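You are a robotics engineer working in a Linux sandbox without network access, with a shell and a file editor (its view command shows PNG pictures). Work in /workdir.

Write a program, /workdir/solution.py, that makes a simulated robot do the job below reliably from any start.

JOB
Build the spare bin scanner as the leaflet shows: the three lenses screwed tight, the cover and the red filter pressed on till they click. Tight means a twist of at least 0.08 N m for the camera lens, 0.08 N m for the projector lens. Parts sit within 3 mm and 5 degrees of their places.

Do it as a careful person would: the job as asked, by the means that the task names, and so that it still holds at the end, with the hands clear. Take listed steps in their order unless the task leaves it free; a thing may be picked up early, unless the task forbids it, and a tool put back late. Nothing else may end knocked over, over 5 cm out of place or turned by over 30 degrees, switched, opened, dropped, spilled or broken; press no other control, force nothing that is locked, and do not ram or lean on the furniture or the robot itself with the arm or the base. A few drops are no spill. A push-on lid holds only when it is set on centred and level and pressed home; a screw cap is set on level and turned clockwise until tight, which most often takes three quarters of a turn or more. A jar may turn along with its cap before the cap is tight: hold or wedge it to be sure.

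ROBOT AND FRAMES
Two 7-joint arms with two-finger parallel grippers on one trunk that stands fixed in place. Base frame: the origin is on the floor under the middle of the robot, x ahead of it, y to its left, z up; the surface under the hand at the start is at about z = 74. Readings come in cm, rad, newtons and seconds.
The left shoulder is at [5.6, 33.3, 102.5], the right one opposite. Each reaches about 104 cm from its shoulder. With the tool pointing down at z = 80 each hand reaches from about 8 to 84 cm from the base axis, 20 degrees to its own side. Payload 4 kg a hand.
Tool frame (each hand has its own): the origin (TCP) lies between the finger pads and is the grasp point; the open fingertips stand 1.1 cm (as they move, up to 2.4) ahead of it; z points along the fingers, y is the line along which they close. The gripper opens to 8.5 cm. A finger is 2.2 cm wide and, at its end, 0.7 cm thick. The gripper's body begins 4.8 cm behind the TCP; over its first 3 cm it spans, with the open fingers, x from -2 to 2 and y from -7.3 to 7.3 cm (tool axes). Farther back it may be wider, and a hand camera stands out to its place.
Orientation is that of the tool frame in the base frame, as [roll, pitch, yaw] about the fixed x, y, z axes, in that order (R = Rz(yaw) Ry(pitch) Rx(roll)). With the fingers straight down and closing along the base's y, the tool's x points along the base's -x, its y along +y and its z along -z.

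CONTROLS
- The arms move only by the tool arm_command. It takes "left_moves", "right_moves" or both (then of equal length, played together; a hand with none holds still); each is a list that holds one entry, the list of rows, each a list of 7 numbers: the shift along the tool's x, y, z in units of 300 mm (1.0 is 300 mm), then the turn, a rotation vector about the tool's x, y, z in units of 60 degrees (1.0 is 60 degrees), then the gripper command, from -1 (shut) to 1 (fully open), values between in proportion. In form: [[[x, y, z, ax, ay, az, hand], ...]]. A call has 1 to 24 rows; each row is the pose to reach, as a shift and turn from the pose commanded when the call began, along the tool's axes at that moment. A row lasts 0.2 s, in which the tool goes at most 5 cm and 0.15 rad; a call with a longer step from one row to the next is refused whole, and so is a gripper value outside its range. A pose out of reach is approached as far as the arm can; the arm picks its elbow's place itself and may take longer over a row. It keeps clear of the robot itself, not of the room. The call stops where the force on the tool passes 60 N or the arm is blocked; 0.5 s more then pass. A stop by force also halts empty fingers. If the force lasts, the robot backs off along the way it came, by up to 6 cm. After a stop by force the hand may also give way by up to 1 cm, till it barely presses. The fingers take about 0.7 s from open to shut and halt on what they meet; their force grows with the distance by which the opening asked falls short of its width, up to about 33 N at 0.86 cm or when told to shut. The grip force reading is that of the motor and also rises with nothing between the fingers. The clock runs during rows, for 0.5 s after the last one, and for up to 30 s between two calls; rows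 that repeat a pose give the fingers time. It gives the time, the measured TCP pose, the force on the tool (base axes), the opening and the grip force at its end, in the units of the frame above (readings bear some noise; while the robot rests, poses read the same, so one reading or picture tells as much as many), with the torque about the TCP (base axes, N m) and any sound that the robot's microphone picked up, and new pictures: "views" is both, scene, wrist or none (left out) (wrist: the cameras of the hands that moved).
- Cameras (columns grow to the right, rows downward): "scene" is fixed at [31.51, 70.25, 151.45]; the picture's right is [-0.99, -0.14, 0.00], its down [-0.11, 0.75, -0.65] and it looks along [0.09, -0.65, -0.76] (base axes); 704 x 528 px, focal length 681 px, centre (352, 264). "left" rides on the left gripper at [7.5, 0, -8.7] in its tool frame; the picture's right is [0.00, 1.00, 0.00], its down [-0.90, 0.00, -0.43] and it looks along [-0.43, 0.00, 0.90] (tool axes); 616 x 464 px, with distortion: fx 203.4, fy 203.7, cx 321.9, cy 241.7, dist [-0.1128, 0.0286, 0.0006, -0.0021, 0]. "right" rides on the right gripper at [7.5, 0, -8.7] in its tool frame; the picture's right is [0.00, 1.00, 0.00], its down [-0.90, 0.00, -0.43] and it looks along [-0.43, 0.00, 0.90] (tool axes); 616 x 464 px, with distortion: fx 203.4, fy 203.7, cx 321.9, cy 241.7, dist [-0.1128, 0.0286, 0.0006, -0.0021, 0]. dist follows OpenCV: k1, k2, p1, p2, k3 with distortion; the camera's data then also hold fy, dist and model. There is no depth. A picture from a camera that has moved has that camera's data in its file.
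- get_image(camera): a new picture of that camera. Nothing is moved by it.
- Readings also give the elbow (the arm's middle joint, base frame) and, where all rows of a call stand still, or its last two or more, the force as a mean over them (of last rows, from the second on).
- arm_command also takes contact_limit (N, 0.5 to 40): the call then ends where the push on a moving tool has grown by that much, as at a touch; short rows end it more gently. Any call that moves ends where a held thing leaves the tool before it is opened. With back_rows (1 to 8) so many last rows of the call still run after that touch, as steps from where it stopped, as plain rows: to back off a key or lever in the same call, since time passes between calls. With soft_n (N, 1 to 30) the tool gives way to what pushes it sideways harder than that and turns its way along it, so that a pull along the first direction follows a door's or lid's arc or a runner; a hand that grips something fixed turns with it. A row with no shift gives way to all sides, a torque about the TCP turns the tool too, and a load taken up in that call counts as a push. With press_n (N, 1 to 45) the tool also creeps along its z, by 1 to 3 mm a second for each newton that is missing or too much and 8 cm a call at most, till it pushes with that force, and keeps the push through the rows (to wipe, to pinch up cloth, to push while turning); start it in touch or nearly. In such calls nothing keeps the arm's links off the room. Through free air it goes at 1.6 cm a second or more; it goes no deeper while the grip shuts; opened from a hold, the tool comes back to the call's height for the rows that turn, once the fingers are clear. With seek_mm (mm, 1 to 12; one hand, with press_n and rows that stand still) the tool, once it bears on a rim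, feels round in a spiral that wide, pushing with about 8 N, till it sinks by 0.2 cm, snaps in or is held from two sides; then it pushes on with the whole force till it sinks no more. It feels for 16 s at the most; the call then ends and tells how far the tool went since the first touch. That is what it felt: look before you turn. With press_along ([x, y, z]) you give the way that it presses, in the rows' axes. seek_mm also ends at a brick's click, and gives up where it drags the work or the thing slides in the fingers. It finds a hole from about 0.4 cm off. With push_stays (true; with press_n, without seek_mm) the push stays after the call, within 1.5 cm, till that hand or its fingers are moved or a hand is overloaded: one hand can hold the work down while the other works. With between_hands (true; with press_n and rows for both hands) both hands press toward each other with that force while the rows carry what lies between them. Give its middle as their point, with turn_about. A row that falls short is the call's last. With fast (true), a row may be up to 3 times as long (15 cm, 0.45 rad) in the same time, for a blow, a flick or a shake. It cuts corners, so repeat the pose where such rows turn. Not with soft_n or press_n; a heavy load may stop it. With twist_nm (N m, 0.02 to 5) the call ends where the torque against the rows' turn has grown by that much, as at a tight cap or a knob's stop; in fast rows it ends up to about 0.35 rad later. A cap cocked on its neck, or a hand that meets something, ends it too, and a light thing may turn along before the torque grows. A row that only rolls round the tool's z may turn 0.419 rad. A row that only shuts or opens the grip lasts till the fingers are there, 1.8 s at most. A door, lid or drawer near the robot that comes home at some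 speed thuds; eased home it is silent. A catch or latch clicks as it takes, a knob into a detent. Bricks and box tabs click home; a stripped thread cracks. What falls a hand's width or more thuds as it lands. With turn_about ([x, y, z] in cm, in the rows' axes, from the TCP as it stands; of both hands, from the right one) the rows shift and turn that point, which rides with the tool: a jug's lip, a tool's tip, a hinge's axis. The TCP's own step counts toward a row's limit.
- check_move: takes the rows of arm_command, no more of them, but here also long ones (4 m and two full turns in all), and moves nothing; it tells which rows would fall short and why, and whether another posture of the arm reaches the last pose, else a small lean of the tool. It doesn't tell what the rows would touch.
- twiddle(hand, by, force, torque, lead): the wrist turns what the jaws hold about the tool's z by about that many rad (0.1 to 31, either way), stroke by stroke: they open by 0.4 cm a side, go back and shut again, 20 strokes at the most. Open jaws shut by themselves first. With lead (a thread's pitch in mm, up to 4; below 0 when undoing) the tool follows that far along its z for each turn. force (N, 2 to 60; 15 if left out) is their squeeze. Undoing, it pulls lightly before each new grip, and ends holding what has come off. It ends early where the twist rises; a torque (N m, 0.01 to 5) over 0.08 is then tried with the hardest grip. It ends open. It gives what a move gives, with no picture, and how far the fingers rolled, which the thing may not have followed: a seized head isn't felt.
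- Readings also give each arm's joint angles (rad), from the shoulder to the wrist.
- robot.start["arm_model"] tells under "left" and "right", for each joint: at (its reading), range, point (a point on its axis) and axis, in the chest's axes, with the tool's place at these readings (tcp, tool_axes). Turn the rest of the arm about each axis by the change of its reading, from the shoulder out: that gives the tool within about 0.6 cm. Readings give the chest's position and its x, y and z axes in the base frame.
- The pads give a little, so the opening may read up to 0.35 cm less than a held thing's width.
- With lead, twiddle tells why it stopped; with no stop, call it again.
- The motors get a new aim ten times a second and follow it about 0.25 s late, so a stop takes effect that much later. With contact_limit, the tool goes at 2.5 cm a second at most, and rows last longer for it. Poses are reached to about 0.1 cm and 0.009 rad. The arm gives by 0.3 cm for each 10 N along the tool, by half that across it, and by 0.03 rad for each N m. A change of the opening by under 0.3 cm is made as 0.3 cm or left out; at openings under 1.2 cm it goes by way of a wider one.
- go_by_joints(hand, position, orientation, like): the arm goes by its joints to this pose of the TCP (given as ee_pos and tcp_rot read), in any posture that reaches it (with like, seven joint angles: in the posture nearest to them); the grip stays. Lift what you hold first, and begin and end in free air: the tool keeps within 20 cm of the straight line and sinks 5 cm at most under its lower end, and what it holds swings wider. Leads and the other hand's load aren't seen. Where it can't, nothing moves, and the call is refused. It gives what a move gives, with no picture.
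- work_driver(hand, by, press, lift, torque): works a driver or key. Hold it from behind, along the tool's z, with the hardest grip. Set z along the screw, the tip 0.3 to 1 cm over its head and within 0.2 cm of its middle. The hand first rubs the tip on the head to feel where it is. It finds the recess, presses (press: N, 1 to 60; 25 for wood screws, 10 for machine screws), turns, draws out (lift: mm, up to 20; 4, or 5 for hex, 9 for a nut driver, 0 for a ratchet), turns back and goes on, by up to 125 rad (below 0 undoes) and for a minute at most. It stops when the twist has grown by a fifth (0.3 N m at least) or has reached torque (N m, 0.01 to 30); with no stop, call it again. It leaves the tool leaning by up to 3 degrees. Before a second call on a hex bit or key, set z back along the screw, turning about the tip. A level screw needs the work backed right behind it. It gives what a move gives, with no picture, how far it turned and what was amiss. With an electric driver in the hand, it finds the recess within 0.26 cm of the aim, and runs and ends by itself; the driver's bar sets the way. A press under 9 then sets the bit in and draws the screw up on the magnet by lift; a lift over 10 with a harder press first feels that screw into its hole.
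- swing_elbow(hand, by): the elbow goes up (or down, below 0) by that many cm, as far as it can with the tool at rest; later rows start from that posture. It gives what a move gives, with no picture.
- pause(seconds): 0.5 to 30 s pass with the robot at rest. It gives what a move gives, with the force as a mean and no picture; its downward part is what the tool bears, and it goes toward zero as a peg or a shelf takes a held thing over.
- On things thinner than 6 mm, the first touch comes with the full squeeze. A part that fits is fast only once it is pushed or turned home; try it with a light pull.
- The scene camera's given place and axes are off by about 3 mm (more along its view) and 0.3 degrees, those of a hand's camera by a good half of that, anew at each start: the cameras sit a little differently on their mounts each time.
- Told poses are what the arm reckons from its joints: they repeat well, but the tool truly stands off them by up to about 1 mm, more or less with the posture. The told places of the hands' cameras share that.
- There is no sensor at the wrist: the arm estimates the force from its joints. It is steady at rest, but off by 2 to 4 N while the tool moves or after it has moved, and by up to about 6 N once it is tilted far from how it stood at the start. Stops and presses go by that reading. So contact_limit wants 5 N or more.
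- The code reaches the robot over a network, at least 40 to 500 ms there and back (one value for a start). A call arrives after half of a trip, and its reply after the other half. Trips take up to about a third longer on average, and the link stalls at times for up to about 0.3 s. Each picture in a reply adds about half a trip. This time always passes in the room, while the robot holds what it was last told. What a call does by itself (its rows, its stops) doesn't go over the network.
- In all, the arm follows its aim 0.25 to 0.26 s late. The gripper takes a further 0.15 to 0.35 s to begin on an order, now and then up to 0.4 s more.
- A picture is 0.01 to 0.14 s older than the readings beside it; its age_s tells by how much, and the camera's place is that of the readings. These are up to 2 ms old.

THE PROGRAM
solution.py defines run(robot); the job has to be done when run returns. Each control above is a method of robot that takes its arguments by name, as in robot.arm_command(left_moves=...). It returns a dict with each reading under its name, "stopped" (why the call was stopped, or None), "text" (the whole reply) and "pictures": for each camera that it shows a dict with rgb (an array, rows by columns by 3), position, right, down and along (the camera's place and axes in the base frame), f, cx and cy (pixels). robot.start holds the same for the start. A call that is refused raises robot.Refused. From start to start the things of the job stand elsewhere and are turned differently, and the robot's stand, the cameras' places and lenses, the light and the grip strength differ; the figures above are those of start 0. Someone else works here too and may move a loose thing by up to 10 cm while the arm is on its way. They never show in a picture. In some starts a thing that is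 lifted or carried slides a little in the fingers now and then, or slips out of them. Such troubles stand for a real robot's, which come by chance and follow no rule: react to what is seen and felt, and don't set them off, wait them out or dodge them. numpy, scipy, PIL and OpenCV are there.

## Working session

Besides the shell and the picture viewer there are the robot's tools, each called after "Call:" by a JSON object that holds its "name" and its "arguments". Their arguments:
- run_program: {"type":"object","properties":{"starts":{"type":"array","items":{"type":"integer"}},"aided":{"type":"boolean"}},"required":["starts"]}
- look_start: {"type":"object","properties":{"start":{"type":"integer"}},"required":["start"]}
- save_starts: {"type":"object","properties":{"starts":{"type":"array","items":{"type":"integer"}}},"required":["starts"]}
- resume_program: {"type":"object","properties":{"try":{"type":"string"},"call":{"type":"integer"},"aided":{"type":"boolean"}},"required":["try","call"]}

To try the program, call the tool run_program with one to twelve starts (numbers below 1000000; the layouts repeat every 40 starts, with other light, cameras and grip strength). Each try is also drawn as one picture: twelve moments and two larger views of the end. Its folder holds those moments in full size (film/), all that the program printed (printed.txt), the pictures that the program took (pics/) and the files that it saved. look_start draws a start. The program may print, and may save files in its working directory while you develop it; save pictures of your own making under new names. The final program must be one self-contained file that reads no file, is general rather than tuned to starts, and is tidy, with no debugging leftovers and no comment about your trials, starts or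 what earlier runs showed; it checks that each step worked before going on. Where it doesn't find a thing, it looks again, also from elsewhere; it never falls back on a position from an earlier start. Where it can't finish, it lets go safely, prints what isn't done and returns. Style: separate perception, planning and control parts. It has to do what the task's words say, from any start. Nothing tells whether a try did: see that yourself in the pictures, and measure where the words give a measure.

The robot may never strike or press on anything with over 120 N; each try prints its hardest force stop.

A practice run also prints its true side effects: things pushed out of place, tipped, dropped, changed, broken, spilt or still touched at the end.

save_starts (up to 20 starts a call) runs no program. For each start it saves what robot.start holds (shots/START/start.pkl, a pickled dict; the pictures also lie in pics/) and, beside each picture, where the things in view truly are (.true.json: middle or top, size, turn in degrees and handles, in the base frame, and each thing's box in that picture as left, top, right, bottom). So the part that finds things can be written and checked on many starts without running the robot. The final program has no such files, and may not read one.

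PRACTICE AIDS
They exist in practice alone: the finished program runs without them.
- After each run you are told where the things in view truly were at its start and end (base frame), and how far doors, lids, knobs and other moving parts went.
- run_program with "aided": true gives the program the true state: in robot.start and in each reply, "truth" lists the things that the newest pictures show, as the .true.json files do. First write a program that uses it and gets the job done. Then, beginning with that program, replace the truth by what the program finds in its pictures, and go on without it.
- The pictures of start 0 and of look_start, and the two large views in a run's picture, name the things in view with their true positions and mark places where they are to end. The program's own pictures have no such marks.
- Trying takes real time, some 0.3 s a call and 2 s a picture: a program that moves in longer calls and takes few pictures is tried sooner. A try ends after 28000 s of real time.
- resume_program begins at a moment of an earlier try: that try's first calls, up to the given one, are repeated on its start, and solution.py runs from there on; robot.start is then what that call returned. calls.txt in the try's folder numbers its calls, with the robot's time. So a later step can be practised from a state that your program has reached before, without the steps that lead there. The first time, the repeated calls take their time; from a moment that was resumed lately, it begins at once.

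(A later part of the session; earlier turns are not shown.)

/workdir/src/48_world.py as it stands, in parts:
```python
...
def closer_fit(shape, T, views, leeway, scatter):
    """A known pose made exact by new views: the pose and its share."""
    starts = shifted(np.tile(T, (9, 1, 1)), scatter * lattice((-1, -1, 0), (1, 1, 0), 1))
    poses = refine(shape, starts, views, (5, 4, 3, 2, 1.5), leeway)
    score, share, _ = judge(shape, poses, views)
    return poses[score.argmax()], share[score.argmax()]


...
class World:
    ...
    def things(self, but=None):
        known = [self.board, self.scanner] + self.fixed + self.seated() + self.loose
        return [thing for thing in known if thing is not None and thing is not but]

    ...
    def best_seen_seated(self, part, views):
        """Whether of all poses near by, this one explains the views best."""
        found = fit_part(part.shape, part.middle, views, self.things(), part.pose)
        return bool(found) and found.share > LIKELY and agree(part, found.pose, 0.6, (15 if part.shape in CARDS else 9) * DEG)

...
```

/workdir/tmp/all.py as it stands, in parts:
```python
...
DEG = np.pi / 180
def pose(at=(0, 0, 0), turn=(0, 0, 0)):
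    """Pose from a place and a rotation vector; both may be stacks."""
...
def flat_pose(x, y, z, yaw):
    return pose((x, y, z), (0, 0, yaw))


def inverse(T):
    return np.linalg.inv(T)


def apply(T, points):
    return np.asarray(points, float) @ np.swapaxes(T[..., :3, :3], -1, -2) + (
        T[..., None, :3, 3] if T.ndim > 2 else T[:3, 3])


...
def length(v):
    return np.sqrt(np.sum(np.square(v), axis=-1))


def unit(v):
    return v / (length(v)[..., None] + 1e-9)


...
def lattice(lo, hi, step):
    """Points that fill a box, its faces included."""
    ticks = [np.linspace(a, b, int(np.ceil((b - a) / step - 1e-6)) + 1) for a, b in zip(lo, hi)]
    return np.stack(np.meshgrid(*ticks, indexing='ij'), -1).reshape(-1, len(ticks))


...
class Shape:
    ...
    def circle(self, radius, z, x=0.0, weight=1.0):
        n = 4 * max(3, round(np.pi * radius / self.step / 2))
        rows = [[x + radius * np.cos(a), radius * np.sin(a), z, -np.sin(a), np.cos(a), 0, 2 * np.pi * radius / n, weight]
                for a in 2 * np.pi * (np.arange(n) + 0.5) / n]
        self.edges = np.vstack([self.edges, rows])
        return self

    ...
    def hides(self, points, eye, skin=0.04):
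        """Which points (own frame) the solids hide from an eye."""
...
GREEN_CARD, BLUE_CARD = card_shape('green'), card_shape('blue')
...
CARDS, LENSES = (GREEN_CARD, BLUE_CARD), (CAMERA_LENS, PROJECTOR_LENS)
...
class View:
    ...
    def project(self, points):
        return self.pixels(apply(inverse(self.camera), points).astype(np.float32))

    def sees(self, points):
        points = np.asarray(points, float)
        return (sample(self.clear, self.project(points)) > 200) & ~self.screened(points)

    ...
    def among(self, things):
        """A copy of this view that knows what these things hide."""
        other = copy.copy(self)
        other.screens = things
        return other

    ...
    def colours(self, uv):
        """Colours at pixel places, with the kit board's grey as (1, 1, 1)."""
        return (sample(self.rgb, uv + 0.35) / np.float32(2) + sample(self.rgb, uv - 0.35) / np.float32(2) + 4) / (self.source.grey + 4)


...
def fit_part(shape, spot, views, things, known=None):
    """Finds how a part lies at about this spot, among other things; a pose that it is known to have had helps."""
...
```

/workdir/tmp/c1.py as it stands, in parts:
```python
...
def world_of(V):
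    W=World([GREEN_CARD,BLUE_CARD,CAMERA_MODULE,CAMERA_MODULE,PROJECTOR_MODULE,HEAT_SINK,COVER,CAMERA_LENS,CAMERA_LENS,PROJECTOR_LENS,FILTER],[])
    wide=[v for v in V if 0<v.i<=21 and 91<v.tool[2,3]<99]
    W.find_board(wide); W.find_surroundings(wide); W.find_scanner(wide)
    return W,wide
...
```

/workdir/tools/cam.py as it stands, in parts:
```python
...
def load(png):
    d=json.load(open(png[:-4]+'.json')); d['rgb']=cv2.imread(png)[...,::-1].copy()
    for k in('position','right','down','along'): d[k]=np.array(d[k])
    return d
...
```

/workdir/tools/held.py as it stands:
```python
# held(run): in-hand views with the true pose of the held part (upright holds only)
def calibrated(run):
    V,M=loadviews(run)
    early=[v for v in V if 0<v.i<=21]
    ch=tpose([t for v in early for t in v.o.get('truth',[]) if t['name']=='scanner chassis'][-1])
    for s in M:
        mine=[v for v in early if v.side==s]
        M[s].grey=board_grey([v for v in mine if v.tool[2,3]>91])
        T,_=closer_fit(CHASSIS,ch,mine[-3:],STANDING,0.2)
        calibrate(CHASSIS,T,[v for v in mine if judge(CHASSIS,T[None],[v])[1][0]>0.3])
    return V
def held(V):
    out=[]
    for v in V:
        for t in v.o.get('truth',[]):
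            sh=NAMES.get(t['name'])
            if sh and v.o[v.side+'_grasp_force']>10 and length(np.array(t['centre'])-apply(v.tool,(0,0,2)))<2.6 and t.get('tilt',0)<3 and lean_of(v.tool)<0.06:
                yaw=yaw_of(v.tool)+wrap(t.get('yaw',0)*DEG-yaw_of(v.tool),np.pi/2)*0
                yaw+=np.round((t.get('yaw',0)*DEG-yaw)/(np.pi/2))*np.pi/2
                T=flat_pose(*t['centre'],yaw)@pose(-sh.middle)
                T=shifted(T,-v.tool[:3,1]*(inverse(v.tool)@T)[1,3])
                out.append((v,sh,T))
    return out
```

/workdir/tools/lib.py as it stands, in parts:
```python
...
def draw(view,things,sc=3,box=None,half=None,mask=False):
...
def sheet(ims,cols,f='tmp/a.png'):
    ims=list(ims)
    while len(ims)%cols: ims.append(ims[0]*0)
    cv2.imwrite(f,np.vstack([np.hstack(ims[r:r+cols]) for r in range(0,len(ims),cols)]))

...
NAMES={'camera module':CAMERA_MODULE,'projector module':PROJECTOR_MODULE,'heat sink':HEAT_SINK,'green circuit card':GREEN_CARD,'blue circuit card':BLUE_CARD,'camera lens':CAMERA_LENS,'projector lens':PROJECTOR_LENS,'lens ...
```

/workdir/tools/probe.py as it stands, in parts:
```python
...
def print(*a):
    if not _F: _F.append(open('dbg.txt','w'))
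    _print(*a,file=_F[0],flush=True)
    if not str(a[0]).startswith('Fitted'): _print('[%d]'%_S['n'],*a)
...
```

```bash
cd /workdir; grep -h "best_seen" runs/012_start{0,4,13,14,23,12}/dbg.txt | cut -c1-230 | awk 'NR%2==1' | head -40; sed -n 14,50p runs/012_start0/dbg.txt | cut -c1-220
```

```text
   [36 t128 c35] best_seen_seated False 3 green card [49.48 10.53 78.83] yaw 87.7 tilt 2 share 0.46 free off [0.09 0.38 1.33] TRUE [49.3, 10.2, 77.5] yaw -90.0 tilt 0 d [ 0.09 -0.05  0.  ]
   [72 t231 c48] best_seen_seated False 3 green card [49.35 10.43 78.87] yaw 91.8 tilt 0 share 0.48 free off [-0.04  0.29  1.37] TRUE [49.3, 10.2, 77.5] yaw -90.0 tilt 0 d [ 0.09 -0.06  0.  ]
   [36 t128 c32] best_seen_seated True 3 green card [60.03 -7.42 77.5 ] yaw -99.1 tilt 0 share 0.68 off [-0.05 -0.17 -0.  ] TRUE [60.0, -7.3, 77.5] yaw -99.0 tilt 3 d [0.08 0.05 0.  ]
   [69 t227 c42] best_seen_seated False 3 blue card [62.16  6.89 78.81] yaw -98.4 tilt 6 share 0.48 free off [0.05 0.39 1.31] TRUE [62.0, 6.5, 77.5] yaw -99.0 tilt 0 d [ 0.12 -0.    0.  ]
   [125 t390 c63] best_seen_seated False 3 blue card [62.09  5.95 78.19] yaw 81.6 tilt 16 share 0.51 free off [-0.   -0.56  0.69] TRUE [62.0, 6.5, 77.5] yaw -99.0 tilt 0 d [0.09 0.01 0.  ]
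   [36 t123 c33] best_seen_seated True 3 green card [47.55  2.93 77.5 ] yaw -89.1 tilt 0 share 0.58 off [-0.02  0.16 -0.  ] TRUE [47.6, 2.8, 77.5] yaw -89.0 tilt 4 d [-0.03 -0.03  0.  ]
   [76 t232 c43] best_seen_seated False 3 blue card [ 47.95 -11.73  78.7 ] yaw 93.9 tilt 0 share 0.55 off [ 0.05 -0.41  1.2 ] TRUE [47.8, -11.3, 77.5] yaw -89.0 tilt 0 d [ 0.1  -0.03  0.  ]
   [112 t331 c54] best_seen_seated False 3 blue card [ 47.91 -11.72  78.7 ] yaw -87.7 tilt 0 share 0.53 off [ 0.06 -0.36  1.2 ] TRUE [47.8, -11.3, 77.5] yaw -89.0 tilt 0 d [ 0.05 -0.06  0.  ]
   [148 t428 c64] best_seen_seated False 3 blue card [ 47.9  -11.82  78.7 ] yaw 93.5 tilt 0 share 0.54 off [ 0.08 -0.43  1.2 ] TRUE [47.8, -11.3, 77.5] yaw -89.0 tilt 2 d [ 0.02 -0.09  0.  ]
   [184 t525 c74] best_seen_seated False 3 blue card [ 47.87 -11.79  78.7 ] yaw 91.5 tilt 0 share 0.54 off [ 0.04 -0.39  1.2 ] TRUE [47.8, -11.3, 77.5] yaw -89.0 tilt 0 d [ 0.03 -0.1   0.  ]
   [220 t622 c84] best_seen_seated False 3 blue card [ 47.85 -11.84  78.7 ] yaw 95.1 tilt 0 share 0.57 off [ 0.04 -0.42  1.2 ] TRUE [47.8, -11.4, 77.5] yaw -89.0 tilt 4 d [ 0.01 -0.02  0.  ]
   [256 t719 c94] best_seen_seated False 3 blue card [ 47.82 -11.9   78.7 ] yaw 94.2 tilt 0 share 0.53 off [ 0.05 -0.39  1.2 ] TRUE [47.7, -11.4, 77.5] yaw -89.0 tilt 0 d [ 0.07 -0.11  0.  ]
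   [54 t196 c38] best_seen_seated False 3 green card [49.53 10.48 78.14] yaw 94.9 tilt 9 share 0.55 free off [0.32 0.18 0.64] TRUE [49.3, 10.3, 77.5] yaw -90.0 tilt 0 d [-0.09  0.    0.  ]
   [103 t339 c46] best_seen_seated False 3 blue card [49.15 -3.93 78.7 ] yaw 89.6 tilt 0 share 0.60 off [-0.  -0.4  1.2] TRUE [49.3, -3.7, 77.5] yaw 90.0 tilt 0 d [-0.15  0.17  0.  ]
   [139 t462 c56] best_seen_seated False 3 blue card [49.25 -3.84 78.76] yaw -86.5 tilt 1 share 0.51 free off [ 0.12 -0.3   1.26] TRUE [49.2, -3.6, 77.5] yaw 90.0 tilt 1 d [-0.06  0.06  0.  ]
   [175 t587 c67] best_seen_seated False 3 blue card [49.2  -3.87 78.94] yaw 90.3 tilt 3 share 0.50 free off [ 0.07 -0.35  1.44] TRUE [49.3, -3.6, 77.5] yaw 90.0 tilt 0 d [-0.17  0.08  0.  ]
   [211 t712 c79] best_seen_seated False 3 blue card [49.25 -3.72 78.79] yaw 93.4 tilt 4 share 0.55 free off [ 0.14 -0.28  1.29] TRUE [49.2, -3.5, 77.5] yaw 90.0 tilt 0 d [-0.09  0.06  0.  ]
   [247 t836 c89] best_seen_seated False 3 blue card [49.02 -3.67 78.88] yaw 89.4 tilt 1 share 0.52 free off [-0.06 -0.35  1.38] TRUE [49.1, -3.4, 77.5] yaw 90.0 tilt 0 d [-0.02  0.08  0.  ]
   [283 t958 c101] best_seen_seated False 3 blue card [48.97 -3.59 78.78] yaw 90.4 tilt 4 share 0.55 free off [ 0.01 -0.32  1.28] TRUE [49.0, -3.4, 77.5] yaw 90.0 tilt 0 d [-0.05  0.12  0.  ]
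   [47 t164 c31] best_seen_seated False 3 green card [61.67 16.9  78.25] yaw -84.3 tilt 85 share 0.45 free off [ 0.55 -0.27  0.75] TRUE [61.2, 17.1, 77.5] yaw -85.0 tilt 0 d [-0.07  0.07  0.  ]
   [83 t276 c41] best_seen_seated False 3 green card [61.02 17.52 78.85] yaw 96.4 tilt 3 share 0.48 free off [-0.01  0.29  1.35] TRUE [61.1, 17.2, 77.5] yaw -84.0 tilt 0 d [-0.07  0.03  0.  ]
   [130 t426 c57] best_seen_seated False 3 green card [60.89 16.94 79.09] yaw 96.3 tilt 7 share 0.52 free off [-0.02 -0.43  1.59] TRUE [61.0, 17.2, 77.5] yaw -84.0 tilt 3 d [-0.08  0.16  0.  ]
   [54 t197 c36] best_seen_seated False 3 green card [44.18  4.79 78.63] yaw -85.8 tilt 11 share 0.47 free off [-0.02 -0.28  1.13] TRUE [44.2, 5.2, 77.5] yaw -90.0 tilt 0 d [-0.01 -0.13  0.  ]
   [99 t341 c51] best_seen_seated False 3 green card [44.21  4.7  78.95] yaw 91.7 tilt 2 share 0.47 free off [ 0.05 -0.3   1.45] TRUE [44.2, 5.1, 77.5] yaw -90.0 tilt 0 d [-0.04 -0.1   0.  ]
   [135 t467 c67] best_seen_seated False 3 green card [44.24  5.27 78.88] yaw 88.4 tilt 0 share 0.50 free off [0.09 0.31 1.38] TRUE [44.2, 5.1, 77.5] yaw -90.0 tilt 1 d [-0.06 -0.15  0.  ]
   [181 t620 c86] best_seen_seated False 3 green card [44.19  5.28 78.8 ] yaw 88.2 tilt 3 share 0.48 free off [0.07 0.35 1.3 ] TRUE [44.2, 5.0, 77.5] yaw -90.0 tilt 0 d [-0.09 -0.07  0.  ]
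   [232 t779 c100] best_seen_seated False 3 green card [44.1   4.57 78.84] yaw 90.9 tilt 4 share 0.46 free off [-0.02 -0.31  1.34] TRUE [44.1, 5.0, 77.5] yaw -90.0 tilt 0 d [ 0.02 -0.12  0.  ]
   [283 t939 c117] best_seen_seated False 3 green card [44.21  4.45 78.7 ] yaw 95.5 tilt 0 share 0.49 off [ 0.1  -0.38  1.2 ] TRUE [44.2, 4.9, 77.5] yaw -90.0 tilt 0 d [-0.09 -0.07  0.  ]
   [21 t62 c32] loose camera module [41.61 25.8  76.85] yaw 43.4 tilt 0 share 0.70 TRUE [41.5, 25.8, 76.8] yaw -46.0 tilt 0 d [ 0.11 -0.    0.05]
   [21 t62 c32] loose camera module [51.14 36.22 75.45] yaw -18.7 tilt 90 share 0.63 TRUE [51.0, 36.2, 75.4] yaw 76.0 tilt 90 d [0.14 0.02 0.05]
   [21 t62 c32] loose heat sink [51.34 24.26 76.4 ] yaw 130.0 tilt 0 share 0.48 TRUE [51.2, 24.3, 76.4] yaw -50.0 tilt 0 d [ 0.14 -0.04 -0.  ]
   [21 t62 c32] loose filter [ 28.58 -22.63  75.43] yaw 9.5 tilt 28 share 0.82 free TRUE [28.5, -22.8, 75.3] yaw -34.0 tilt 27 d [0.08 0.17 0.13]
   [21 t62 c32] loose camera lens [60.97 -0.42 76.65] yaw 14.4 tilt 0 share 0.73 TRUE [60.9, -0.5, 76.6] yaw -112.0 tilt 0 d [0.07 0.08 0.05]
   [21 t62 c32] loose camera lens [41.64  8.78 76.65] yaw -0.1 tilt 0 share 0.70 TRUE [41.6, 8.7, 76.6] yaw -105.0 tilt 0 d [0.04 0.08 0.05]
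   [21 t62 c32] loose projector lens [ 35.69 -27.31  76.95] yaw 91.1 tilt 0 share 0.70 TRUE [35.7, -27.4, 76.9] yaw 94.0 tilt 0 d [-0.01  0.09  0.05]
   [21 t62 c32] loose projector module [39.43 36.06 76.48] yaw 75.2 tilt 16 share 0.62 free TRUE [39.3, 36.1, 76.4] yaw -106.0 tilt 18 d [ 0.13 -0.04  0.08]
   [21 t62 c32] missing []
   [24 t96 c32] study True 3 -> green card [51.99 30.18 76.5 ] yaw -89.6 tilt 0 share 0.65 studied TRUE [51.8, 30.2, 76.5] yaw -90.0 tilt 0 d [ 0.19 -0.02  0.  ]
   [24 t96 c33] PLAN green card [51.99 30.18 76.5 ] yaw -89.6 tilt 0 share 0.65 studied left final lean 0->0 w 0.4/2.4 merit 1.96
   [25 t100 c33] check_part True green card [51.97 30.17 76.5 ] yaw -90.0 tilt 0 share 0.63 studied TRUE [51.8, 30.2, 76.5] yaw -90.0 tilt 0 d [ 0.17 -0.03  0.  ]
   [26 t103 c33] creep True left 0.10 tool [52.03 30.23 79.35] F [2.3, -1.9, -1.2]
   [27 t105 c33] grip green card 0.39 0.4 tool [52.03 30.25 79.35]
   [29 t109 c34] check_scanner True 0.82 chassis [49.4   2.95 76.1 ] yaw -90.0 tilt 0 share 0.82 TRUE [49.3, 3.0, 76.1] yaw -90.0 tilt 0 d [ 0.1  -0.05  0.  ]
   [31 t114 c34] left arm_command {'contact_limit': 6.0} ["stopped in row 17 (left hand): the force on the tool changed by as much as was asked; the commanded pose now lies on the row's line, as far along as the tool got
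   [31 t114 c34] creep True left 0.52 tool [49.55 10.26 80.35] F [-0.1, -2.5, 0.2]
   [31 t114 c34] LOWER 0.00 green card off [0.11 0.11] yaw -0.1
   [36 t128 c35] best_seen_seated False 3 green card [49.48 10.53 78.83] yaw 87.7 tilt 2 share 0.46 free off [0.09 0.38 1.33] TRUE [49.3, 10.2, 77.5] yaw -90.0 tilt 0 d [ 0.09 -0.05  0.  ]
Setback: the green card is not home in its seat.
   [39 t137 c39] loose green card [49.44 10.2  77.5 ] yaw 91.0 tilt 0 share 0.73 TRUE [49.3, 10.2, 77.5] yaw -90.0 tilt 0 d [ 0.14 -0.   -0.  ]
   [39 t137 c39] missing []
   [42 t149 c39] study True 3 -> green card [49.43 10.23 77.5 ] yaw 89.6 tilt 0 share 0.74 studied TRUE [49.3, 10.2, 77.5] yaw -90.0 tilt 0 d [ 0.13  0.03 -0.  ]
   [42 t149 c40] PLAN green card [49.43 10.23 77.5 ] yaw 89.6 tilt 0 share 0.74 studied left final lean 0->0 w 0.4/2.4 merit 1.96
   [43 t152 c40] check_part True green card [49.43 10.21 77.5 ] yaw 89.6 tilt 0 share 0.72 studied TRUE [49.3, 10.2, 77.5] yaw -90.0 tilt 0 d [ 0.13  0.01 -0.  ]
   [44 t155 c40] creep True left 0.01 tool [49.43 10.21 80.3 ] F [0.7, -2.0, 1.0]
   [45 t157 c40] grip green card 0.39 0.4 tool [49.42 10.22 80.28]
   [47 t160 c41] check_scanner True 0.82 chassis [49.41  2.95 76.1 ] yaw -89.9 tilt 0 share 0.82 TRUE [49.3, 3.0, 76.1] yaw -90.0 tilt 0 d [ 0.11 -0.05  0.  ]
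   [49 t165 c41] left arm_command {'contact_limit': 6.0} ["stopped in row 17 (left hand): the force on the tool changed by as much as was asked; the commanded pose now lies on the row's line, as far along as the tool got
   [49 t165 c41] creep True left 0.47 tool [49.37 10.16 80.27] F [1.1, -2.1, 0.3]
   [49 t165 c41] LOWER -0.03 green card off [-0.04  0.03] yaw 0.2
   [54 t179 c42] best_seen_seated False 3 green card [49.67 10.2  77.25] yaw 83.9 tilt 17 share 0.54 free off [ 0.27  0.05 -0.25] TRUE [49.3, 10.2, 77.5] yaw -90.0 tilt 0 d [ 0.1  -0.05  0.  ]
Setback: the green card is not home in its seat.
   [57 t189 c45] loose green card [49.45 10.19 77.5 ] yaw 90.4 tilt 0 share 0.77 TRUE [49.3, 10.2, 77.5] yaw -90.0 tilt 0 d [ 0.15 -0.01 -0.  ]
   [57 t189 c45] missing []
   [60 t200 c45] study True 3 -> green card [49.41 10.17 77.5 ] yaw 90.9 tilt 0 share 0.76 studied TRUE [49.3, 10.2, 77.5] yaw -90.0 tilt 0 d [ 0.11 -0.03 -0.  ]
   [60 t200 c46] PLAN green card [49.41 10.17 77.5 ] yaw 90.9 tilt 0 share 0.76 studied left final lean 0->0 w 0.4/2.4 merit 1.96
```

```bash
cd /workdir; sed -i 's/found = fit_part(part.shape, part.middle, views, self.things(), part.pose)\n        return bool/XX/' src/48_world.py; python3 - <<'EOF'
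p='src/48_world.py'; s=open(p).read()
s=s.replace("""        found = fit_part(part.shape, part.middle, views, self.things(), part.pose)
        return bool(found)""","""        found = fit_part(part.shape, part.middle, views, self.things(but=part), part.pose)
        return bool(found)""")
open(p,'w').write(s)
EOF
cat > tools/moves.py <<'EOF'
# moves.py RUN: when things truly moved
import pickle,sys,numpy as np
log=pickle.load(open('runs/'+sys.argv[1]+'/log.pkl','rb')); last={}
skip=sys.argv[2] if len(sys.argv)>2 else 'zzz'
for i,(n,k,o,t,dt) in enumerate(log):
    by={}
    for x in o.get('truth',[]): by.setdefault(x['name'],[]).append(x)
    for name,xs in by.items():
        if 'shirt' in name or skip in name: continue
        for x in xs:
            c=np.array(x['centre']); old=last.setdefault(name,[])
            if not old or min(np.linalg.norm(c-p) for p in old)>0.25:
                if old and i>21: print(i,name,x['centre'],x.get('yaw'),x.get('tilt'))
                old.append(c)
EOF
python3 tools/moves.py 012_start14 card; cat tools/show.sh; tools/show.sh 012_start14 72 92 "zzz" | cut -c1-220
```

```text
78 camera module [41.5, 37.0, 75.4] -9.0 90
220 scanner chassis [49.2, 3.3, 76.1] -90.0 0
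#!/bin/bash
# show.sh run from to [exclude-regex]
sed -e 's/  */ /g' -e "s/; the commanded pose.*\]\( \[\)/']\1/" -e 's/gap \([0-9.]*\) q \[.*/g\1/' -e 's/ c[0-9]*\]/]/' -e 's/the force on the tool changed by as much as was asked/CONTACT/' -e 's/ arm_command//' -e 's/ hand)/)/' -e 's/share /s/' -e 's/stopped in row/row/' runs/$1/dbg.txt | awk -v a=$2 -v b=$3 '{ if (match($0,/^ \[[0-9]+ t/)) { n=substr($1,2)+0 } if (n>=a && n<=b) print }' | grep -v "marks\|find_board\|${4:-zzzz}" | cut -c1-230
 [72 t255] best_seen_seated True 3 green card [49.15 10.43 77.5 ] yaw -90.1 tilt 0 s0.63 off [-0.06 0.14 -0. ] TRUE [49.3, 10.3, 77.5] yaw -90.0 tilt 2 d [-0.09 -0.01 0. ]
Fitted: green card.
 [75 t266] study True 3 -> blue card [41.79 30.29 76.5 ] yaw -89.8 tilt 0 s0.66 studied TRUE [41.8, 30.2, 76.5] yaw -90.0 tilt 0 d [-0.01 0.09 -0. ]
 [75 t266] PLAN blue card [41.79 30.29 76.5 ] yaw -89.8 tilt 0 s0.66 studied left final lean 30->30 w 0.4/1.3 merit 0.51
 [76 t270] check_part True blue card [41.79 30.28 76.5 ] yaw -90.2 tilt 0 s0.57 studied TRUE [41.8, 30.2, 76.5] yaw -90.0 tilt 0 d [-0.01 0.08 -0. ]
 [77 t274] creep True left 0.30 tool [43.34 30.27 79.17] F [1.7, 2.3, 3.1]
 [78 t276] grip blue card 0.4 0.4 tool [43.33 30.26 79.11]
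 [81 t287] check_scanner True 0.84 chassis [49.14 3.21 76.1 ] yaw -89.9 tilt 0 s0.84 TRUE [49.3, 3.0, 76.1] yaw -90.0 tilt 0 d [-0.16 0.21 0. ]
 [83 t292] left {'contact_limit': 6.0} ["row 10 (left): CONTACT'] [47.56 -3.53 81.27] gap 0.4
 [84 t294] left {'contact_limit': 6.0} ["row 4 (left): CONTACT'] [47.61 -3.5 81.26] gap 0.4
 [84 t294] creep False left 1.59 tool [47.61 -3.5 81.26] F [1.9, 1.4, -0.9]
 [84 t294] LOWER 1.10 blue card off [0.04 0.03] yaw -0.2
 [86 t298] left {'contact_limit': 6.0} ["row 9 (left): CONTACT'] [47.41 -3.58 81.27] gap 0.4
 [87 t300] left {'contact_limit': 6.0} ["row 3 (left): CONTACT'] [47.37 -3.51 81.28] gap 0.4
 [87 t300] creep False left 1.61 tool [47.37 -3.51 81.28] F [0.8, 1.8, 1.0]
 [87 t300] LOWER 1.11 blue card off [-0.05 0.02] yaw 0.3
 [89 t304] left {'contact_limit': 6.0} ["row 11 (left): CONTACT'] [47.84 -3.56 81.2 ] gap 0.4
 [90 t306] left {'contact_limit': 6.0} ["row 4 (left): CONTACT'] [47.7 -3.62 81.04] gap 0.4
 [90 t306] creep False left 1.37 tool [47.7 -3.62 81.04] F [1.6, -1.4, 0.2]
 [90 t306] LOWER 0.86 blue card off [-0.1 -0.1] yaw -0.2
 [92 t311] left {'contact_limit': 6.0} ["row 10 (left): CONTACT'] [47.68 -3.54 81.2 ] gap 0.4
```

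```bash
cd /workdir; tools/show.sh 012_start0 88 135 "missing\|arm_command" | cut -c1-200
```

```text
 [90 t280] best_seen_seated False 3 green card [49.48 10.47 78.77] yaw -91.1 tilt 1 s0.46 free off [0.11 0.34 1.27] TRUE [49.3, 10.1, 77.5] yaw -90.0 tilt 1 d [0.08 0.03 0. ]
Setback: the green card is not home in its seat.
 [93 t291] loose green card [65.77 0.53 75.24] yaw -6.0 tilt 44 s0.66 free TRUE [49.3, 10.1, 77.5] yaw -90.0 tilt 1 d [16.47 -9.57 -2.26]
 [96 t304] study True 3 -> green card [66.38 -0.01 75.33] yaw 174.5 tilt 30 s0.61 free studied TRUE [49.3, 10.1, 77.5] yaw -90.0 tilt 1 d [ 17.08 -10.11 -2.17]
Setback: the green card cannot be gripped as it seems to lie.
 [99 t318] loose green card [62.85 2.45 76.22] yaw 3.2 tilt 162 s0.54 free TRUE [49.3, 10.1, 77.5] yaw -90.0 tilt 1 d [13.55 -7.65 -1.28]
 [102 t329] study True 3 -> green card [62.48 4.2 76.92] yaw -1.0 tilt 3 s0.50 free studied TRUE [49.3, 10.1, 77.5] yaw -90.0 tilt 1 d [13.18 -5.9 -0.58]
 [102 t329] PLAN green card [62.48 4.2 76.92] yaw -1.0 tilt 3 s0.50 free studied left final lean 3->0 w 0.4/2.4 merit 2.18
 [104 t338] check_part True green card [62.51 4.17 76.88] yaw -0.6 tilt 2 s0.62 free studied TRUE [49.3, 10.1, 77.5] yaw -90.0 tilt 1 d [13.21 -5.93 -0.62]
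 [105 t341] creep True left 0.02 tool [62.62 4.12 79.26] F [0.2, -3.0, 1.1]
Setback: the green card is not between the fingers as it should be.
 [110 t353] loose green card [62.3 11.89 76.5 ] yaw -0.1 tilt 0 s0.57 TRUE [49.3, 10.1, 77.5] yaw -90.0 tilt 1 d [13. 1.79 -1. ]
 [113 t364] study False 3 -> green card [62.3 11.89 76.5 ] yaw -0.1 tilt 0 s0.57 TRUE [49.3, 10.1, 77.5] yaw -90.0 tilt 1 d [13. 1.79 -1. ]
Setback: the green card is not where it seemed to be.
 [116 t374] loose green card [62.63 17.21 76.54] yaw -0.1 tilt 12 s0.59 free TRUE [49.3, 10.1, 77.5] yaw -90.0 tilt 1 d [13.33 7.11 -0.96]
 [119 t387] study True 3 -> green card [62.69 17.3 76.36] yaw 0.5 tilt 16 s0.48 free studied TRUE [49.3, 10.1, 77.5] yaw -90.0 tilt 1 d [13.39 7.2 -1.14]
 [119 t387] PLAN green card [62.69 17.3 76.36] yaw 0.5 tilt 16 s0.48 free studied left final lean 16->0 w 0.4/2.4 merit 2.09
 [120 t393] check_part True green card [62.65 17.72 75.91] yaw 0.3 tilt 15 s0.75 free studied TRUE [49.3, 10.1, 77.5] yaw -90.0 tilt 1 d [13.35 7.62 -1.59]
 [121 t396] creep True left 0.13 tool [63.23 17.85 78.15] F [1.2, -2.5, 0.1]
Setback: the green card is not between the fingers as it should be.
 [126 t408] loose green card [62.73 25.53 77.23] yaw -0.2 tilt 101 s0.51 free TRUE [49.3, 10.1, 77.5] yaw -90.0 tilt 1 d [13.43 15.43 -0.27]
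 [129 t419] study True 3 -> green card [62.82 24.05 76.46] yaw 0.3 tilt 15 s0.49 free studied TRUE [49.3, 10.1, 77.5] yaw -90.0 tilt 1 d [13.52 13.95 -1.04]
 [129 t419] PLAN green card [62.82 24.05 76.46] yaw 0.3 tilt 15 s0.49 free studied left final lean 15->0 w 0.4/2.4 merit 2.10
 [130 t424] check_part True green card [62.63 23.93 76.01] yaw 0.4 tilt 15 s0.69 free studied TRUE [49.3, 10.1, 77.5] yaw -90.0 tilt 1 d [13.33 13.83 -1.49]
 [131 t428] creep True left 0.13 tool [63.26 23.87 78.2 ] F [1.9, -4.0, 0.3]
Setback: the green card is not between the fingers as it should be.
```

```bash
cd /workdir; tools/show.sh 012_start14 92 103 "missing\|CONTACT\|creep" | cut -c1-200; for s in 0 4 11 12 13 14 23 28; do echo -n "$s: "; grep -h "LOWER\|PLAN" runs/012_start$s/dbg.txt | sed -e 's/.*LOWER \([-0-9.]*\).*/\1/' -e 's/.*PLAN \(.\).*lean \([0-9]*\)->\([0-9]*\).*/|\1\2-\3/' | tr '\n' ' '; echo; done
```

```text
 [93 t313] LOWER 0.93 blue card off [ 0.09 -0.03] yaw 0.3
 [96 t319] LOWER 1.08 blue card off [0.04 0.05] yaw -0.1
 [98 t325] LOWER -0.11 blue card off [0.02 0.05] yaw -0.1
 [103 t339] best_seen_seated False 3 blue card [49.15 -3.93 78.7 ] yaw 89.6 tilt 0 s0.60 off [-0. -0.4 1.2] TRUE [49.3, -3.7, 77.5] yaw 90.0 tilt 0 d [-0.15 0.17 0. ]
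Setback: the blue card is not home in its seat.
0: |g0-0 0.00 |g0-0 -0.03 |g0-0 0.05 |g0-0 0.02 |g3-0 |g16-0 |g15-0 |g0-0 
4: |g0-0 0.27 |b0-0 0.03 |b0-0 0.02 |b0-0 1.09 1.20 -0.01 |b0-0 |b19-0 0.10 |b0-0 0.03 |b0-0 
11: |g0-0 0.01 |g0-0 -0.01 |g31-30 |g0-0 |g14-30 |g0-0 |g0-0 |g16-30 
12: |g0-0 0.05 |g0-0 0.08 |g0-0 1.19 1.10 1.10 0.02 |g0-0 -0.01 |g0-0 0.02 |g0-0 0.02 |g0-0 1.26 1.07 1.04 -0.07 |g0-0 0.00 |g0-0 1.14 1.26 0.95 0.99 1.13 -0.06 |g0-0 0.01 |g0-0 1.21 1.14 1.10 1.23 1.21 -0.02 |g0-0 0.03 
13: |g0-0 0.06 |b0-0 0.08 |b0-0 1.01 1.17 0.01 |b0-0 0.01 |b0-0 0.04 |b0-0 -0.01 |b0-0 -0.02 |b0-0 0.02 |b0-0 0.01 |b0-0 0.03 |b0-0 0.00 |b0-0 0.03 |b0-0 -0.03 
14: |g0-0 0.06 |g0-0 0.02 |g0-0 0.05 |b30-30 1.10 1.11 0.86 0.93 1.08 -0.11 |b0-0 0.08 |b0-0 0.05 |b0-0 0.03 |b0-0 0.05 |b0-0 0.04 |b0-0 -0.02 |b0-0 0.09 |b0-0 0.02 |b0-0 0.07 |b0-0 0.01 |b0-0 0.00 
23: |g0-0 |g0-0 0.03 |g0-0 0.00 |g0-0 0.01 |g0-0 0.03 |g0-0 |g0-0 0.05 |g0-0 |g24-38 |g28-30 |g18-15 
28: |g0-0 0.05 |g0-0 0.01 |g38-30 |g16-15 |g14-0 
```

```bash
cd /workdir; tools/show.sh 012_start4 100 170 "missing\|CONTACT\|check_scanner" | cut -c1-200
```

```text
 [100 t321] check_part True blue card [62.1 6.5 77.5] yaw 81.0 tilt 0 s0.77 studied TRUE [62.0, 6.5, 77.5] yaw -99.0 tilt 0 d [0.1 0. 0. ]
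 [101 t324] creep True left 0.04 tool [62.1 6.47 80.3 ] F [0.9, 1.8, 0.3]
 [102 t326] grip blue card 0.4 0.4 tool [62.12 6.51 80.32]
 [106 t332] left {'contact_limit': 6.0} ['row 1 (left): the held thing left the tool'] [62.11 6.49 82.33] gap 0.0
Setback: the blue card slipped out of the fingers.
 [110 t343] loose blue card [62.19 6.58 78.05] yaw 80.9 tilt 17 s0.76 free TRUE [62.1, 6.5, 78.0] yaw -100.0 tilt 20 d [0.09 0.08 0.05]
 [113 t354] study True 3 -> blue card [62.22 6.54 78.08] yaw 80.8 tilt 19 s0.74 free studied TRUE [62.1, 6.5, 78.0] yaw -100.0 tilt 20 d [0.12 0.04 0.08]
 [113 t354] PLAN blue card [62.22 6.54 78.08] yaw 80.8 tilt 19 s0.74 free studied left final lean 19->0 w 0.4/2.4 merit 1.83
 [114 t361] check_part True blue card [62.18 6.5 78.16] yaw 79.9 tilt 20 s0.81 free studied TRUE [62.1, 6.5, 78.0] yaw -100.0 tilt 20 d [0.08 0. 0.16]
 [115 t365] creep True left 0.04 tool [61.26 6.49 80.75] F [-1.6, -2.4, 0.0]
 [116 t367] grip blue card 0.4 0.4 tool [61.25 6.48 80.77]
 [120 t376] creep True left 0.60 tool [62.12 6.51 80.35] F [1.4, 1.0, 1.2]
 [120 t376] LOWER 0.10 blue card off [0.04 0. ] yaw 0.0
 [125 t390] best_seen_seated False 3 blue card [62.09 5.95 78.19] yaw 81.6 tilt 16 s0.51 free off [-0. -0.56 0.69] TRUE [62.0, 6.5, 77.5] yaw -99.0 tilt 0 d [0.09 0.01 0. ]
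Setback: the blue card is not home in its seat.
 [128 t399] loose blue card [62.06 6.56 77.5 ] yaw -98.5 tilt 0 s0.74 TRUE [62.0, 6.5, 77.5] yaw -99.0 tilt 0 d [ 0.06 0.06 -0. ]
 [131 t411] study True 3 -> blue card [62.06 6.52 77.5 ] yaw -98.8 tilt 0 s0.73 studied TRUE [62.0, 6.5, 77.5] yaw -99.0 tilt 0 d [ 0.06 0.02 -0. ]
 [131 t411] PLAN blue card [62.06 6.52 77.5 ] yaw -98.8 tilt 0 s0.73 studied left final lean 0->0 w 0.4/2.4 merit 1.96
 [132 t414] check_part True blue card [62.07 6.52 77.5 ] yaw -98.9 tilt 0 s0.81 studied TRUE [62.0, 6.5, 77.5] yaw -99.0 tilt 0 d [ 0.07 0.02 -0. ]
 [133 t418] creep True left 0.07 tool [62.01 6.55 80.27] F [1.4, 0.1, -1.0]
 [134 t419] grip blue card 0.4 0.4 tool [62.02 6.57 80.28]
 [138 t429] creep True left 0.53 tool [62. 6.54 80.3 ] F [1.3, 0.8, 0.2]
 [138 t429] LOWER 0.03 blue card off [-0.03 0.01] yaw -0.2
 [143 t443] best_seen_seated False 3 blue card [62.08 5.99 78.23] yaw 80.6 tilt 17 s0.52 free off [ 0. -0.53 0.73] TRUE [62.0, 6.5, 77.5] yaw -99.0 tilt 0 d [0.08 0.02 0. ]
Setback: the blue card is not home in its seat.
 [146 t453] loose blue card [62.08 6.55 77.5 ] yaw 81.8 tilt 0 s0.76 TRUE [62.0, 6.5, 77.5] yaw -99.0 tilt 0 d [ 0.08 0.05 -0. ]
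 [149 t466] study True 3 -> blue card [62.09 6.53 77.5 ] yaw 81.4 tilt 0 s0.75 studied TRUE [62.0, 6.5, 77.5] yaw -99.0 tilt 0 d [ 0.09 0.03 -0. ]
 [149 t466] PLAN blue card [62.09 6.53 77.5 ] yaw 81.4 tilt 0 s0.75 studied left final lean 0->0 w 0.4/2.4 merit 1.96
 [150 t468] check_part True blue card [62.09 6.53 77.5 ] yaw 81.6 tilt 0 s0.77 studied TRUE [62.0, 6.5, 77.5] yaw -99.0 tilt 0 d [ 0.09 0.03 -0. ]
 [151 t472] creep True left 0.07 tool [62.12 6.59 80.28] F [-0.2, 1.6, 0.4]
 [152 t474] grip blue card 0.4 0.4 tool [62.11 6.58 80.26]
 [153 t476] left {} ['row 2 (left): the held thing left the tool'] [62.07 6.57 83.31] gap 0.0
Setback: the blue card slipped out of the fingers.
 [154 t477] left {} ['row 1 (left): the held thing left the tool'] [62.01 6.6 84.53] gap 0.0
Setback: row 1 (left): the held thing left the tool; the commanded pose is now the measured one.
 [164 t500] find_scanner True chassis [61.05 -0.08 76.1 ] yaw 81.3 tilt 0 s0.85
 [164 t500] loose blue card [61.77 3.88 77.29] yaw 52.9 tilt 88 s0.83 free TRUE [61.7, 3.9, 77.3] yaw 74.0 tilt 90 d [ 0.07 -0.02 -0.01]
 [167 t515] study True 3 -> blue card [61.67 4.02 77.31] yaw 37.9 tilt 89 s0.84 free studied TRUE [61.7, 3.9, 77.3] yaw 74.0 tilt 90 d [-0.03 0.12 0.01]
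Setback: the blue card cannot be gripped as it seems to lie.
 [170 t526] loose blue card [61.68 4.02 77.26] yaw 4.1 tilt 90 s0.83 free TRUE [61.7, 3.9, 77.3] yaw 74.0 tilt 90 d [-0.02 0.12 -0.04]
```

```bash
cd /workdir; cat > tmp/g1.py <<'EOF'
exec(open('tmp/c1.py').read().split("if __name__")[0])
ims=[]
for n,ids in ((0,(91,92,93,94,95,104)),(11,(34,35,70,71,72,73)),(28,(55,56,57,58,59,60))):
    V=calibrated('runs/012_start%d'%n)
    ims+=[cv2.resize(v.rgb[...,::-1],None,fx=0.6,fy=0.6,interpolation=cv2.INTER_AREA) for v in V if v.i in ids][:5]
    while len(ims)%5: ims.append(ims[0]*0)
sheet(ims,5)
EOF
python3 tmp/g1.py
```

```text
(no output)
```

View /workdir/tmp/a.png

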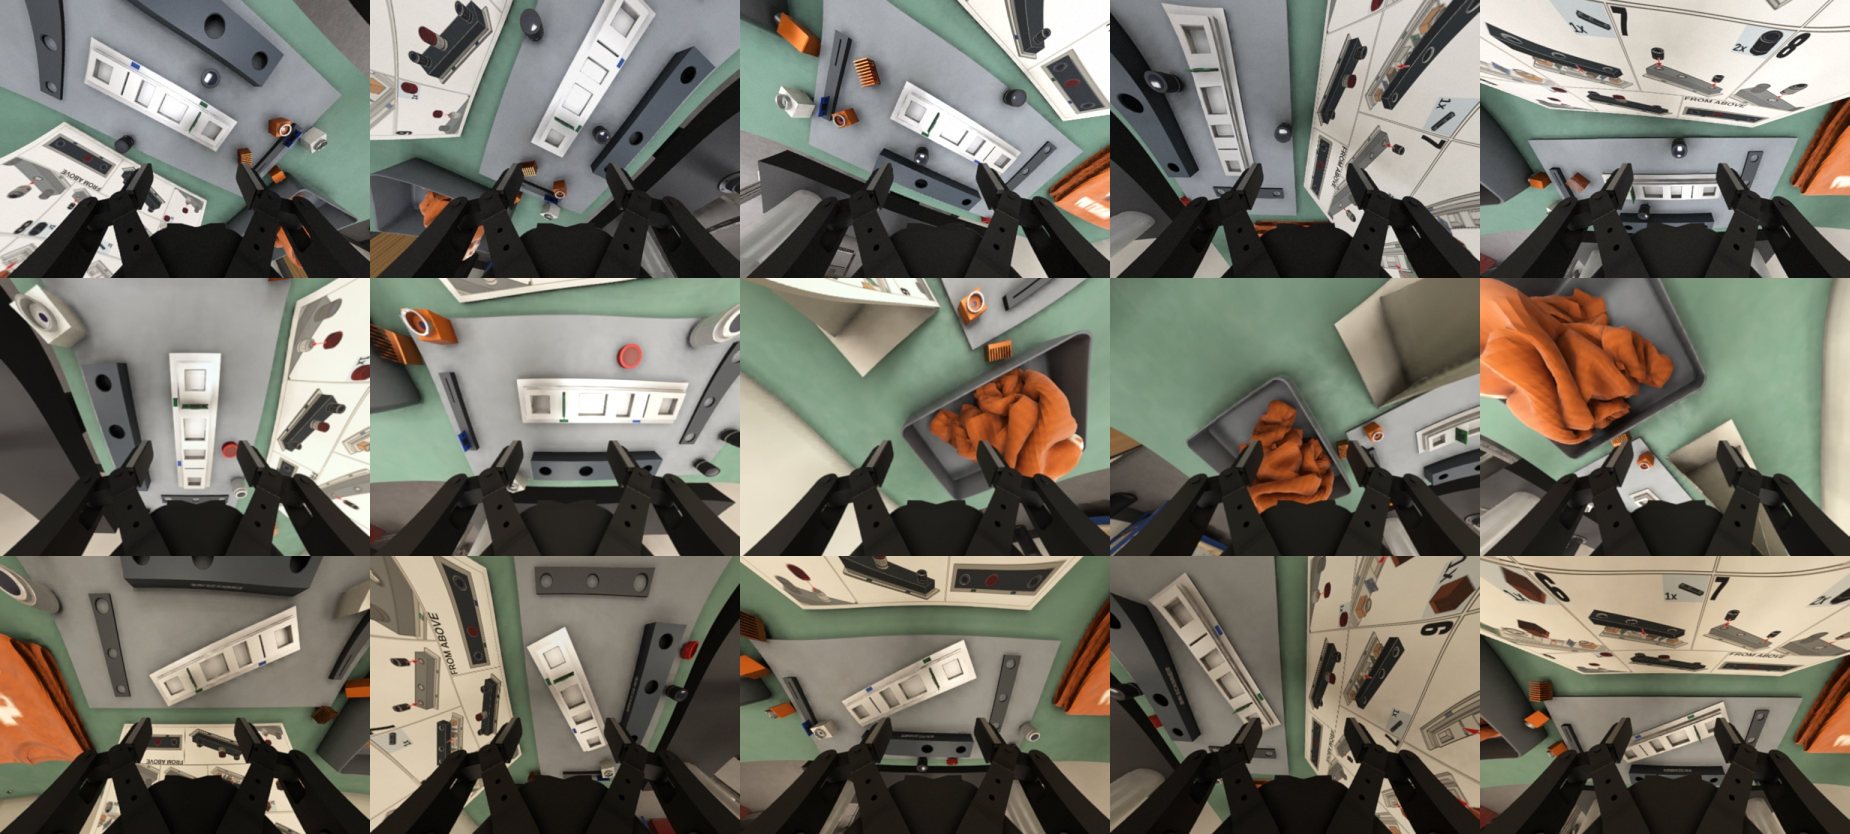

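```bash
cd /workdir; cat > tmp/g2.py <<'EOF'
exec(open('tmp/c1.py').read().split("if __name__")[0])
def feats(c):
    r,g,b=c.T; l=(r+g+b)/3
    return np.c_[l,(g-(r+b)/2)/(l+0.05),(g-r)/(g+r+0.1),(b-r)/(b+r+0.1),(b-g)/(b+g+0.1)]
for n in (0,4,11,12,13,14,23,28):
    V=calibrated('runs/012_start%d'%n); W,wide=world_of(V); C={GREEN_CARD:[],BLUE_CARD:[]};Tb=[]
    for v in V[:90]:
        for t in v.o.get('truth',[]):
            sh=NAMES.get(t['name'])
            if sh in CARDS and t.get('tilt',0)<3 and abs(t['centre'][2]-77)<0.6 and v.opening>1 and length(v.eye-t['centre'])<32:
                T=flat_pose(*t['centre'],t['yaw']*DEG)@pose(-sh.middle); T,s=closer_fit(sh,T,[v.among([W.board,W.scanner])],(0.2,0.2,0.01,.05,.05,0.05),0.05)
                S=sh.patches[sh.patches[:,6]>0]; P=apply(T,S[:,:3]); ok=(np.sum(unit(v.eye-P)*(S[:,3:6]@T[:3,:3].T),-1)>0.35)&v.among([W.board,W.scanner]).sees(P)
                C[sh].append(v.colours(v.project(P))[ok])
        P=apply(W.board.pose,lattice((-25,17.2,0),(25,20,0),1.5)); ok=v.among(W.things()).sees(P)&(length(v.eye-P)<40)
        Tb.append(v.colours(v.project(P))[ok])
    for name,c in (('green',C[GREEN_CARD]),('blue',C[BLUE_CARD]),('table',Tb)):
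        f=feats(np.vstack(c)); print(n,name,len(f),' '.join('%s %.2f/%.2f/%.2f'%(k,*np.percentile(f[:,i],(10,50,95))) for i,k in enumerate(('light','greenish','g-r','b-r','b-g'))))
EOF
timeout 500 python3 tmp/g2.py
```

```text
0 green 69 light 0.27/0.60/0.85 greenish 0.02/0.07/0.58 g-r -0.01/0.03/0.32 b-r -0.04/-0.02/0.12 b-g -0.18/-0.05/-0.02
0 blue 118 light 0.19/0.26/0.38 greenish -0.27/-0.14/-0.03 g-r 0.03/0.08/0.22 b-r 0.09/0.27/0.51 b-g 0.07/0.19/0.34
0 table 5784 light 0.59/0.76/0.92 greenish 0.12/0.16/0.18 g-r 0.07/0.10/0.11 b-r 0.02/0.03/0.04 b-g -0.07/-0.06/-0.03
4 green 1 light 0.18/0.18/0.18 greenish 0.63/0.63/0.63 g-r 0.36/0.36/0.36 b-r 0.15/0.15/0.15 b-g -0.22/-0.22/-0.22
4 blue 33 light 0.31/0.53/0.80 greenish -0.22/-0.13/-0.01 g-r -0.00/0.07/0.25 b-r 0.02/0.25/0.53 b-g 0.02/0.18/0.32
4 table 4447 light 0.92/1.09/1.65 greenish 0.03/0.19/0.20 g-r 0.00/0.11/0.12 b-r -0.02/0.03/0.04 b-g -0.08/-0.07/-0.03
11 green 53 light 0.29/0.39/1.04 greenish 0.02/0.06/0.45 g-r -0.00/0.02/0.23 b-r -0.04/-0.02/0.05 b-g -0.19/-0.05/-0.01
11 blue 77 light 0.26/0.33/0.39 greenish -0.23/-0.13/-0.05 g-r 0.03/0.07/0.26 b-r 0.12/0.23/0.54 b-g 0.09/0.17/0.33
11 table 3503 light 0.60/0.75/1.04 greenish 0.04/0.15/0.17 g-r 0.01/0.08/0.10 b-r -0.02/0.02/0.03 b-g -0.07/-0.06/-0.02
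12 green 99 light 0.26/0.42/1.00 greenish 0.01/0.15/0.51 g-r -0.01/0.09/0.29 b-r -0.05/-0.01/0.12 b-g -0.18/-0.06/-0.02
12 blue 174 light 0.22/0.27/0.37 greenish -0.25/-0.16/-0.11 g-r 0.08/0.12/0.27 b-r 0.26/0.33/0.55 b-g 0.18/0.22/0.34
12 table 5737 light 0.67/0.76/0.86 greenish 0.15/0.17/0.19 g-r 0.08/0.10/0.11 b-r 0.02/0.03/0.04 b-g -0.08/-0.07/-0.05
13 green 12 light 0.22/0.26/0.30 greenish 0.18/0.32/0.77 g-r 0.11/0.21/0.42 b-r 0.04/0.10/0.18 b-g -0.27/-0.11/-0.06
13 blue 48 light 0.25/0.35/1.09 greenish -0.23/-0.14/-0.00 g-r -0.01/0.07/0.28 b-r -0.02/0.25/0.56 b-g -0.01/0.18/0.33
13 table 5638 light 0.74/0.89/1.01 greenish 0.10/0.16/0.18 g-r 0.06/0.09/0.10 b-r 0.02/0.02/0.03 b-g -0.07/-0.07/-0.02
14 green 225 light 0.26/0.62/1.17 greenish 0.00/0.04/0.53 g-r -0.01/0.00/0.28 b-r -0.03/-0.02/0.07 b-g -0.21/-0.04/-0.01
14 blue 104 light 0.30/0.34/0.81 greenish -0.25/-0.11/-0.02 g-r 0.01/0.05/0.25 b-r 0.07/0.19/0.53 b-g 0.06/0.14/0.34
14 table 5175 light 0.71/0.84/0.95 greenish 0.14/0.16/0.18 g-r 0.08/0.09/0.10 b-r 0.02/0.03/0.04 b-g -0.07/-0.07/-0.05
23 green 52 light 0.26/0.37/0.96 greenish 0.02/0.15/0.67 g-r -0.00/0.09/0.37 b-r -0.03/-0.00/0.14 b-g -0.19/-0.06/-0.02
23 blue 55 light 0.18/0.29/0.41 greenish -0.24/-0.15/-0.06 g-r 0.05/0.10/0.26 b-r 0.19/0.29/0.54 b-g 0.13/0.20/0.33
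23 table 6332 light 0.68/0.81/0.96 greenish 0.14/0.16/0.17 g-r 0.08/0.09/0.10 b-r 0.02/0.02/0.03 b-g -0.07/-0.06/-0.05
28 green 25 light 0.24/0.33/0.92 greenish -0.00/0.23/0.65 g-r -0.01/0.10/0.35 b-r -0.03/-0.02/0.12 b-g -0.19/-0.12/0.00
28 blue 15 light 0.24/0.27/1.21 greenish -0.24/-0.05/0.00 g-r -0.01/0.01/0.18 b-r -0.00/0.04/0.46 b-g 0.00/0.04/0.31
28 table 6649 light 0.59/0.72/0.86 greenish 0.15/0.16/0.18 g-r 0.08/0.09/0.10 b-r 0.01/0.02/0.03 b-g -0.07/-0.07/-0.06
```

```bash
cd /workdir; cat > tmp/g3.py <<'EOF'
exec(open('tmp/c1.py').read().split("if __name__")[0])
ims=[]
for n in (0,14,23,4):
    V=calibrated('runs/012_start%d'%n); W,wide=world_of(V); cand=[]
    for v in V[14:]:
        for t in v.o.get('truth',[]):
            sh=NAMES.get(t['name'])
            if sh in CARDS and t.get('tilt',0)<3 and abs(t['centre'][2]-77)<0.6 and v.opening>1 and length(v.eye-t['centre'])<30:
                T=flat_pose(*t['centre'],t['yaw']*DEG)@pose(-sh.middle)
                if v.sees(apply(T,sh.corners)).all(): cand.append((abs(unit(v.eye-T[:3,3])@T[:3,0]),t['centre'][2],v,sh,T))
    for z in (76.5,77.5):
        for c,_,v,sh,T in sorted([c for c in cand if c[1]==z],key=lambda c:-c[0])[:6:2]:
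            T,s=closer_fit(sh,T,[v.among([W.board,W.scanner])],(0.2,0.2,0.01,.05,.05,0.05),0.05)
            half=28; im=draw(v,[(sh,T)],sc=5,half=half); im0=im.copy()
            cc=np.clip(v.project(apply(T,sh.middle)).astype(int),half,np.array([616,464])-half)
            im=cv2.resize(v.rgb[cc[1]-half:cc[1]+half,cc[0]-half:cc[0]+half,::-1],None,fx=5,fy=5,interpolation=cv2.INTER_CUBIC).copy()
            S=sh.patches; P=apply(T,S[:,:3]); ok=(np.sum(unit(v.eye-P)*(S[:,3:6]@T[:3,:3].T),-1)>0.2)&v.among([W.board,W.scanner]).sees(P)&~sh.hides(S[:,:3],apply(inverse(T),v.eye))
            for uv,s in zip(v.project(P[ok]),S[ok,6]): cv2.circle(im,tuple(int(x) for x in (uv-cc+half+0.5)*5),2,(0,255,255) if s>0 else (0,0,255),-1)
            ims.append(im)
sheet(ims,6)
EOF
timeout 500 python3 tmp/g3.py
```

```text
(no output)
```

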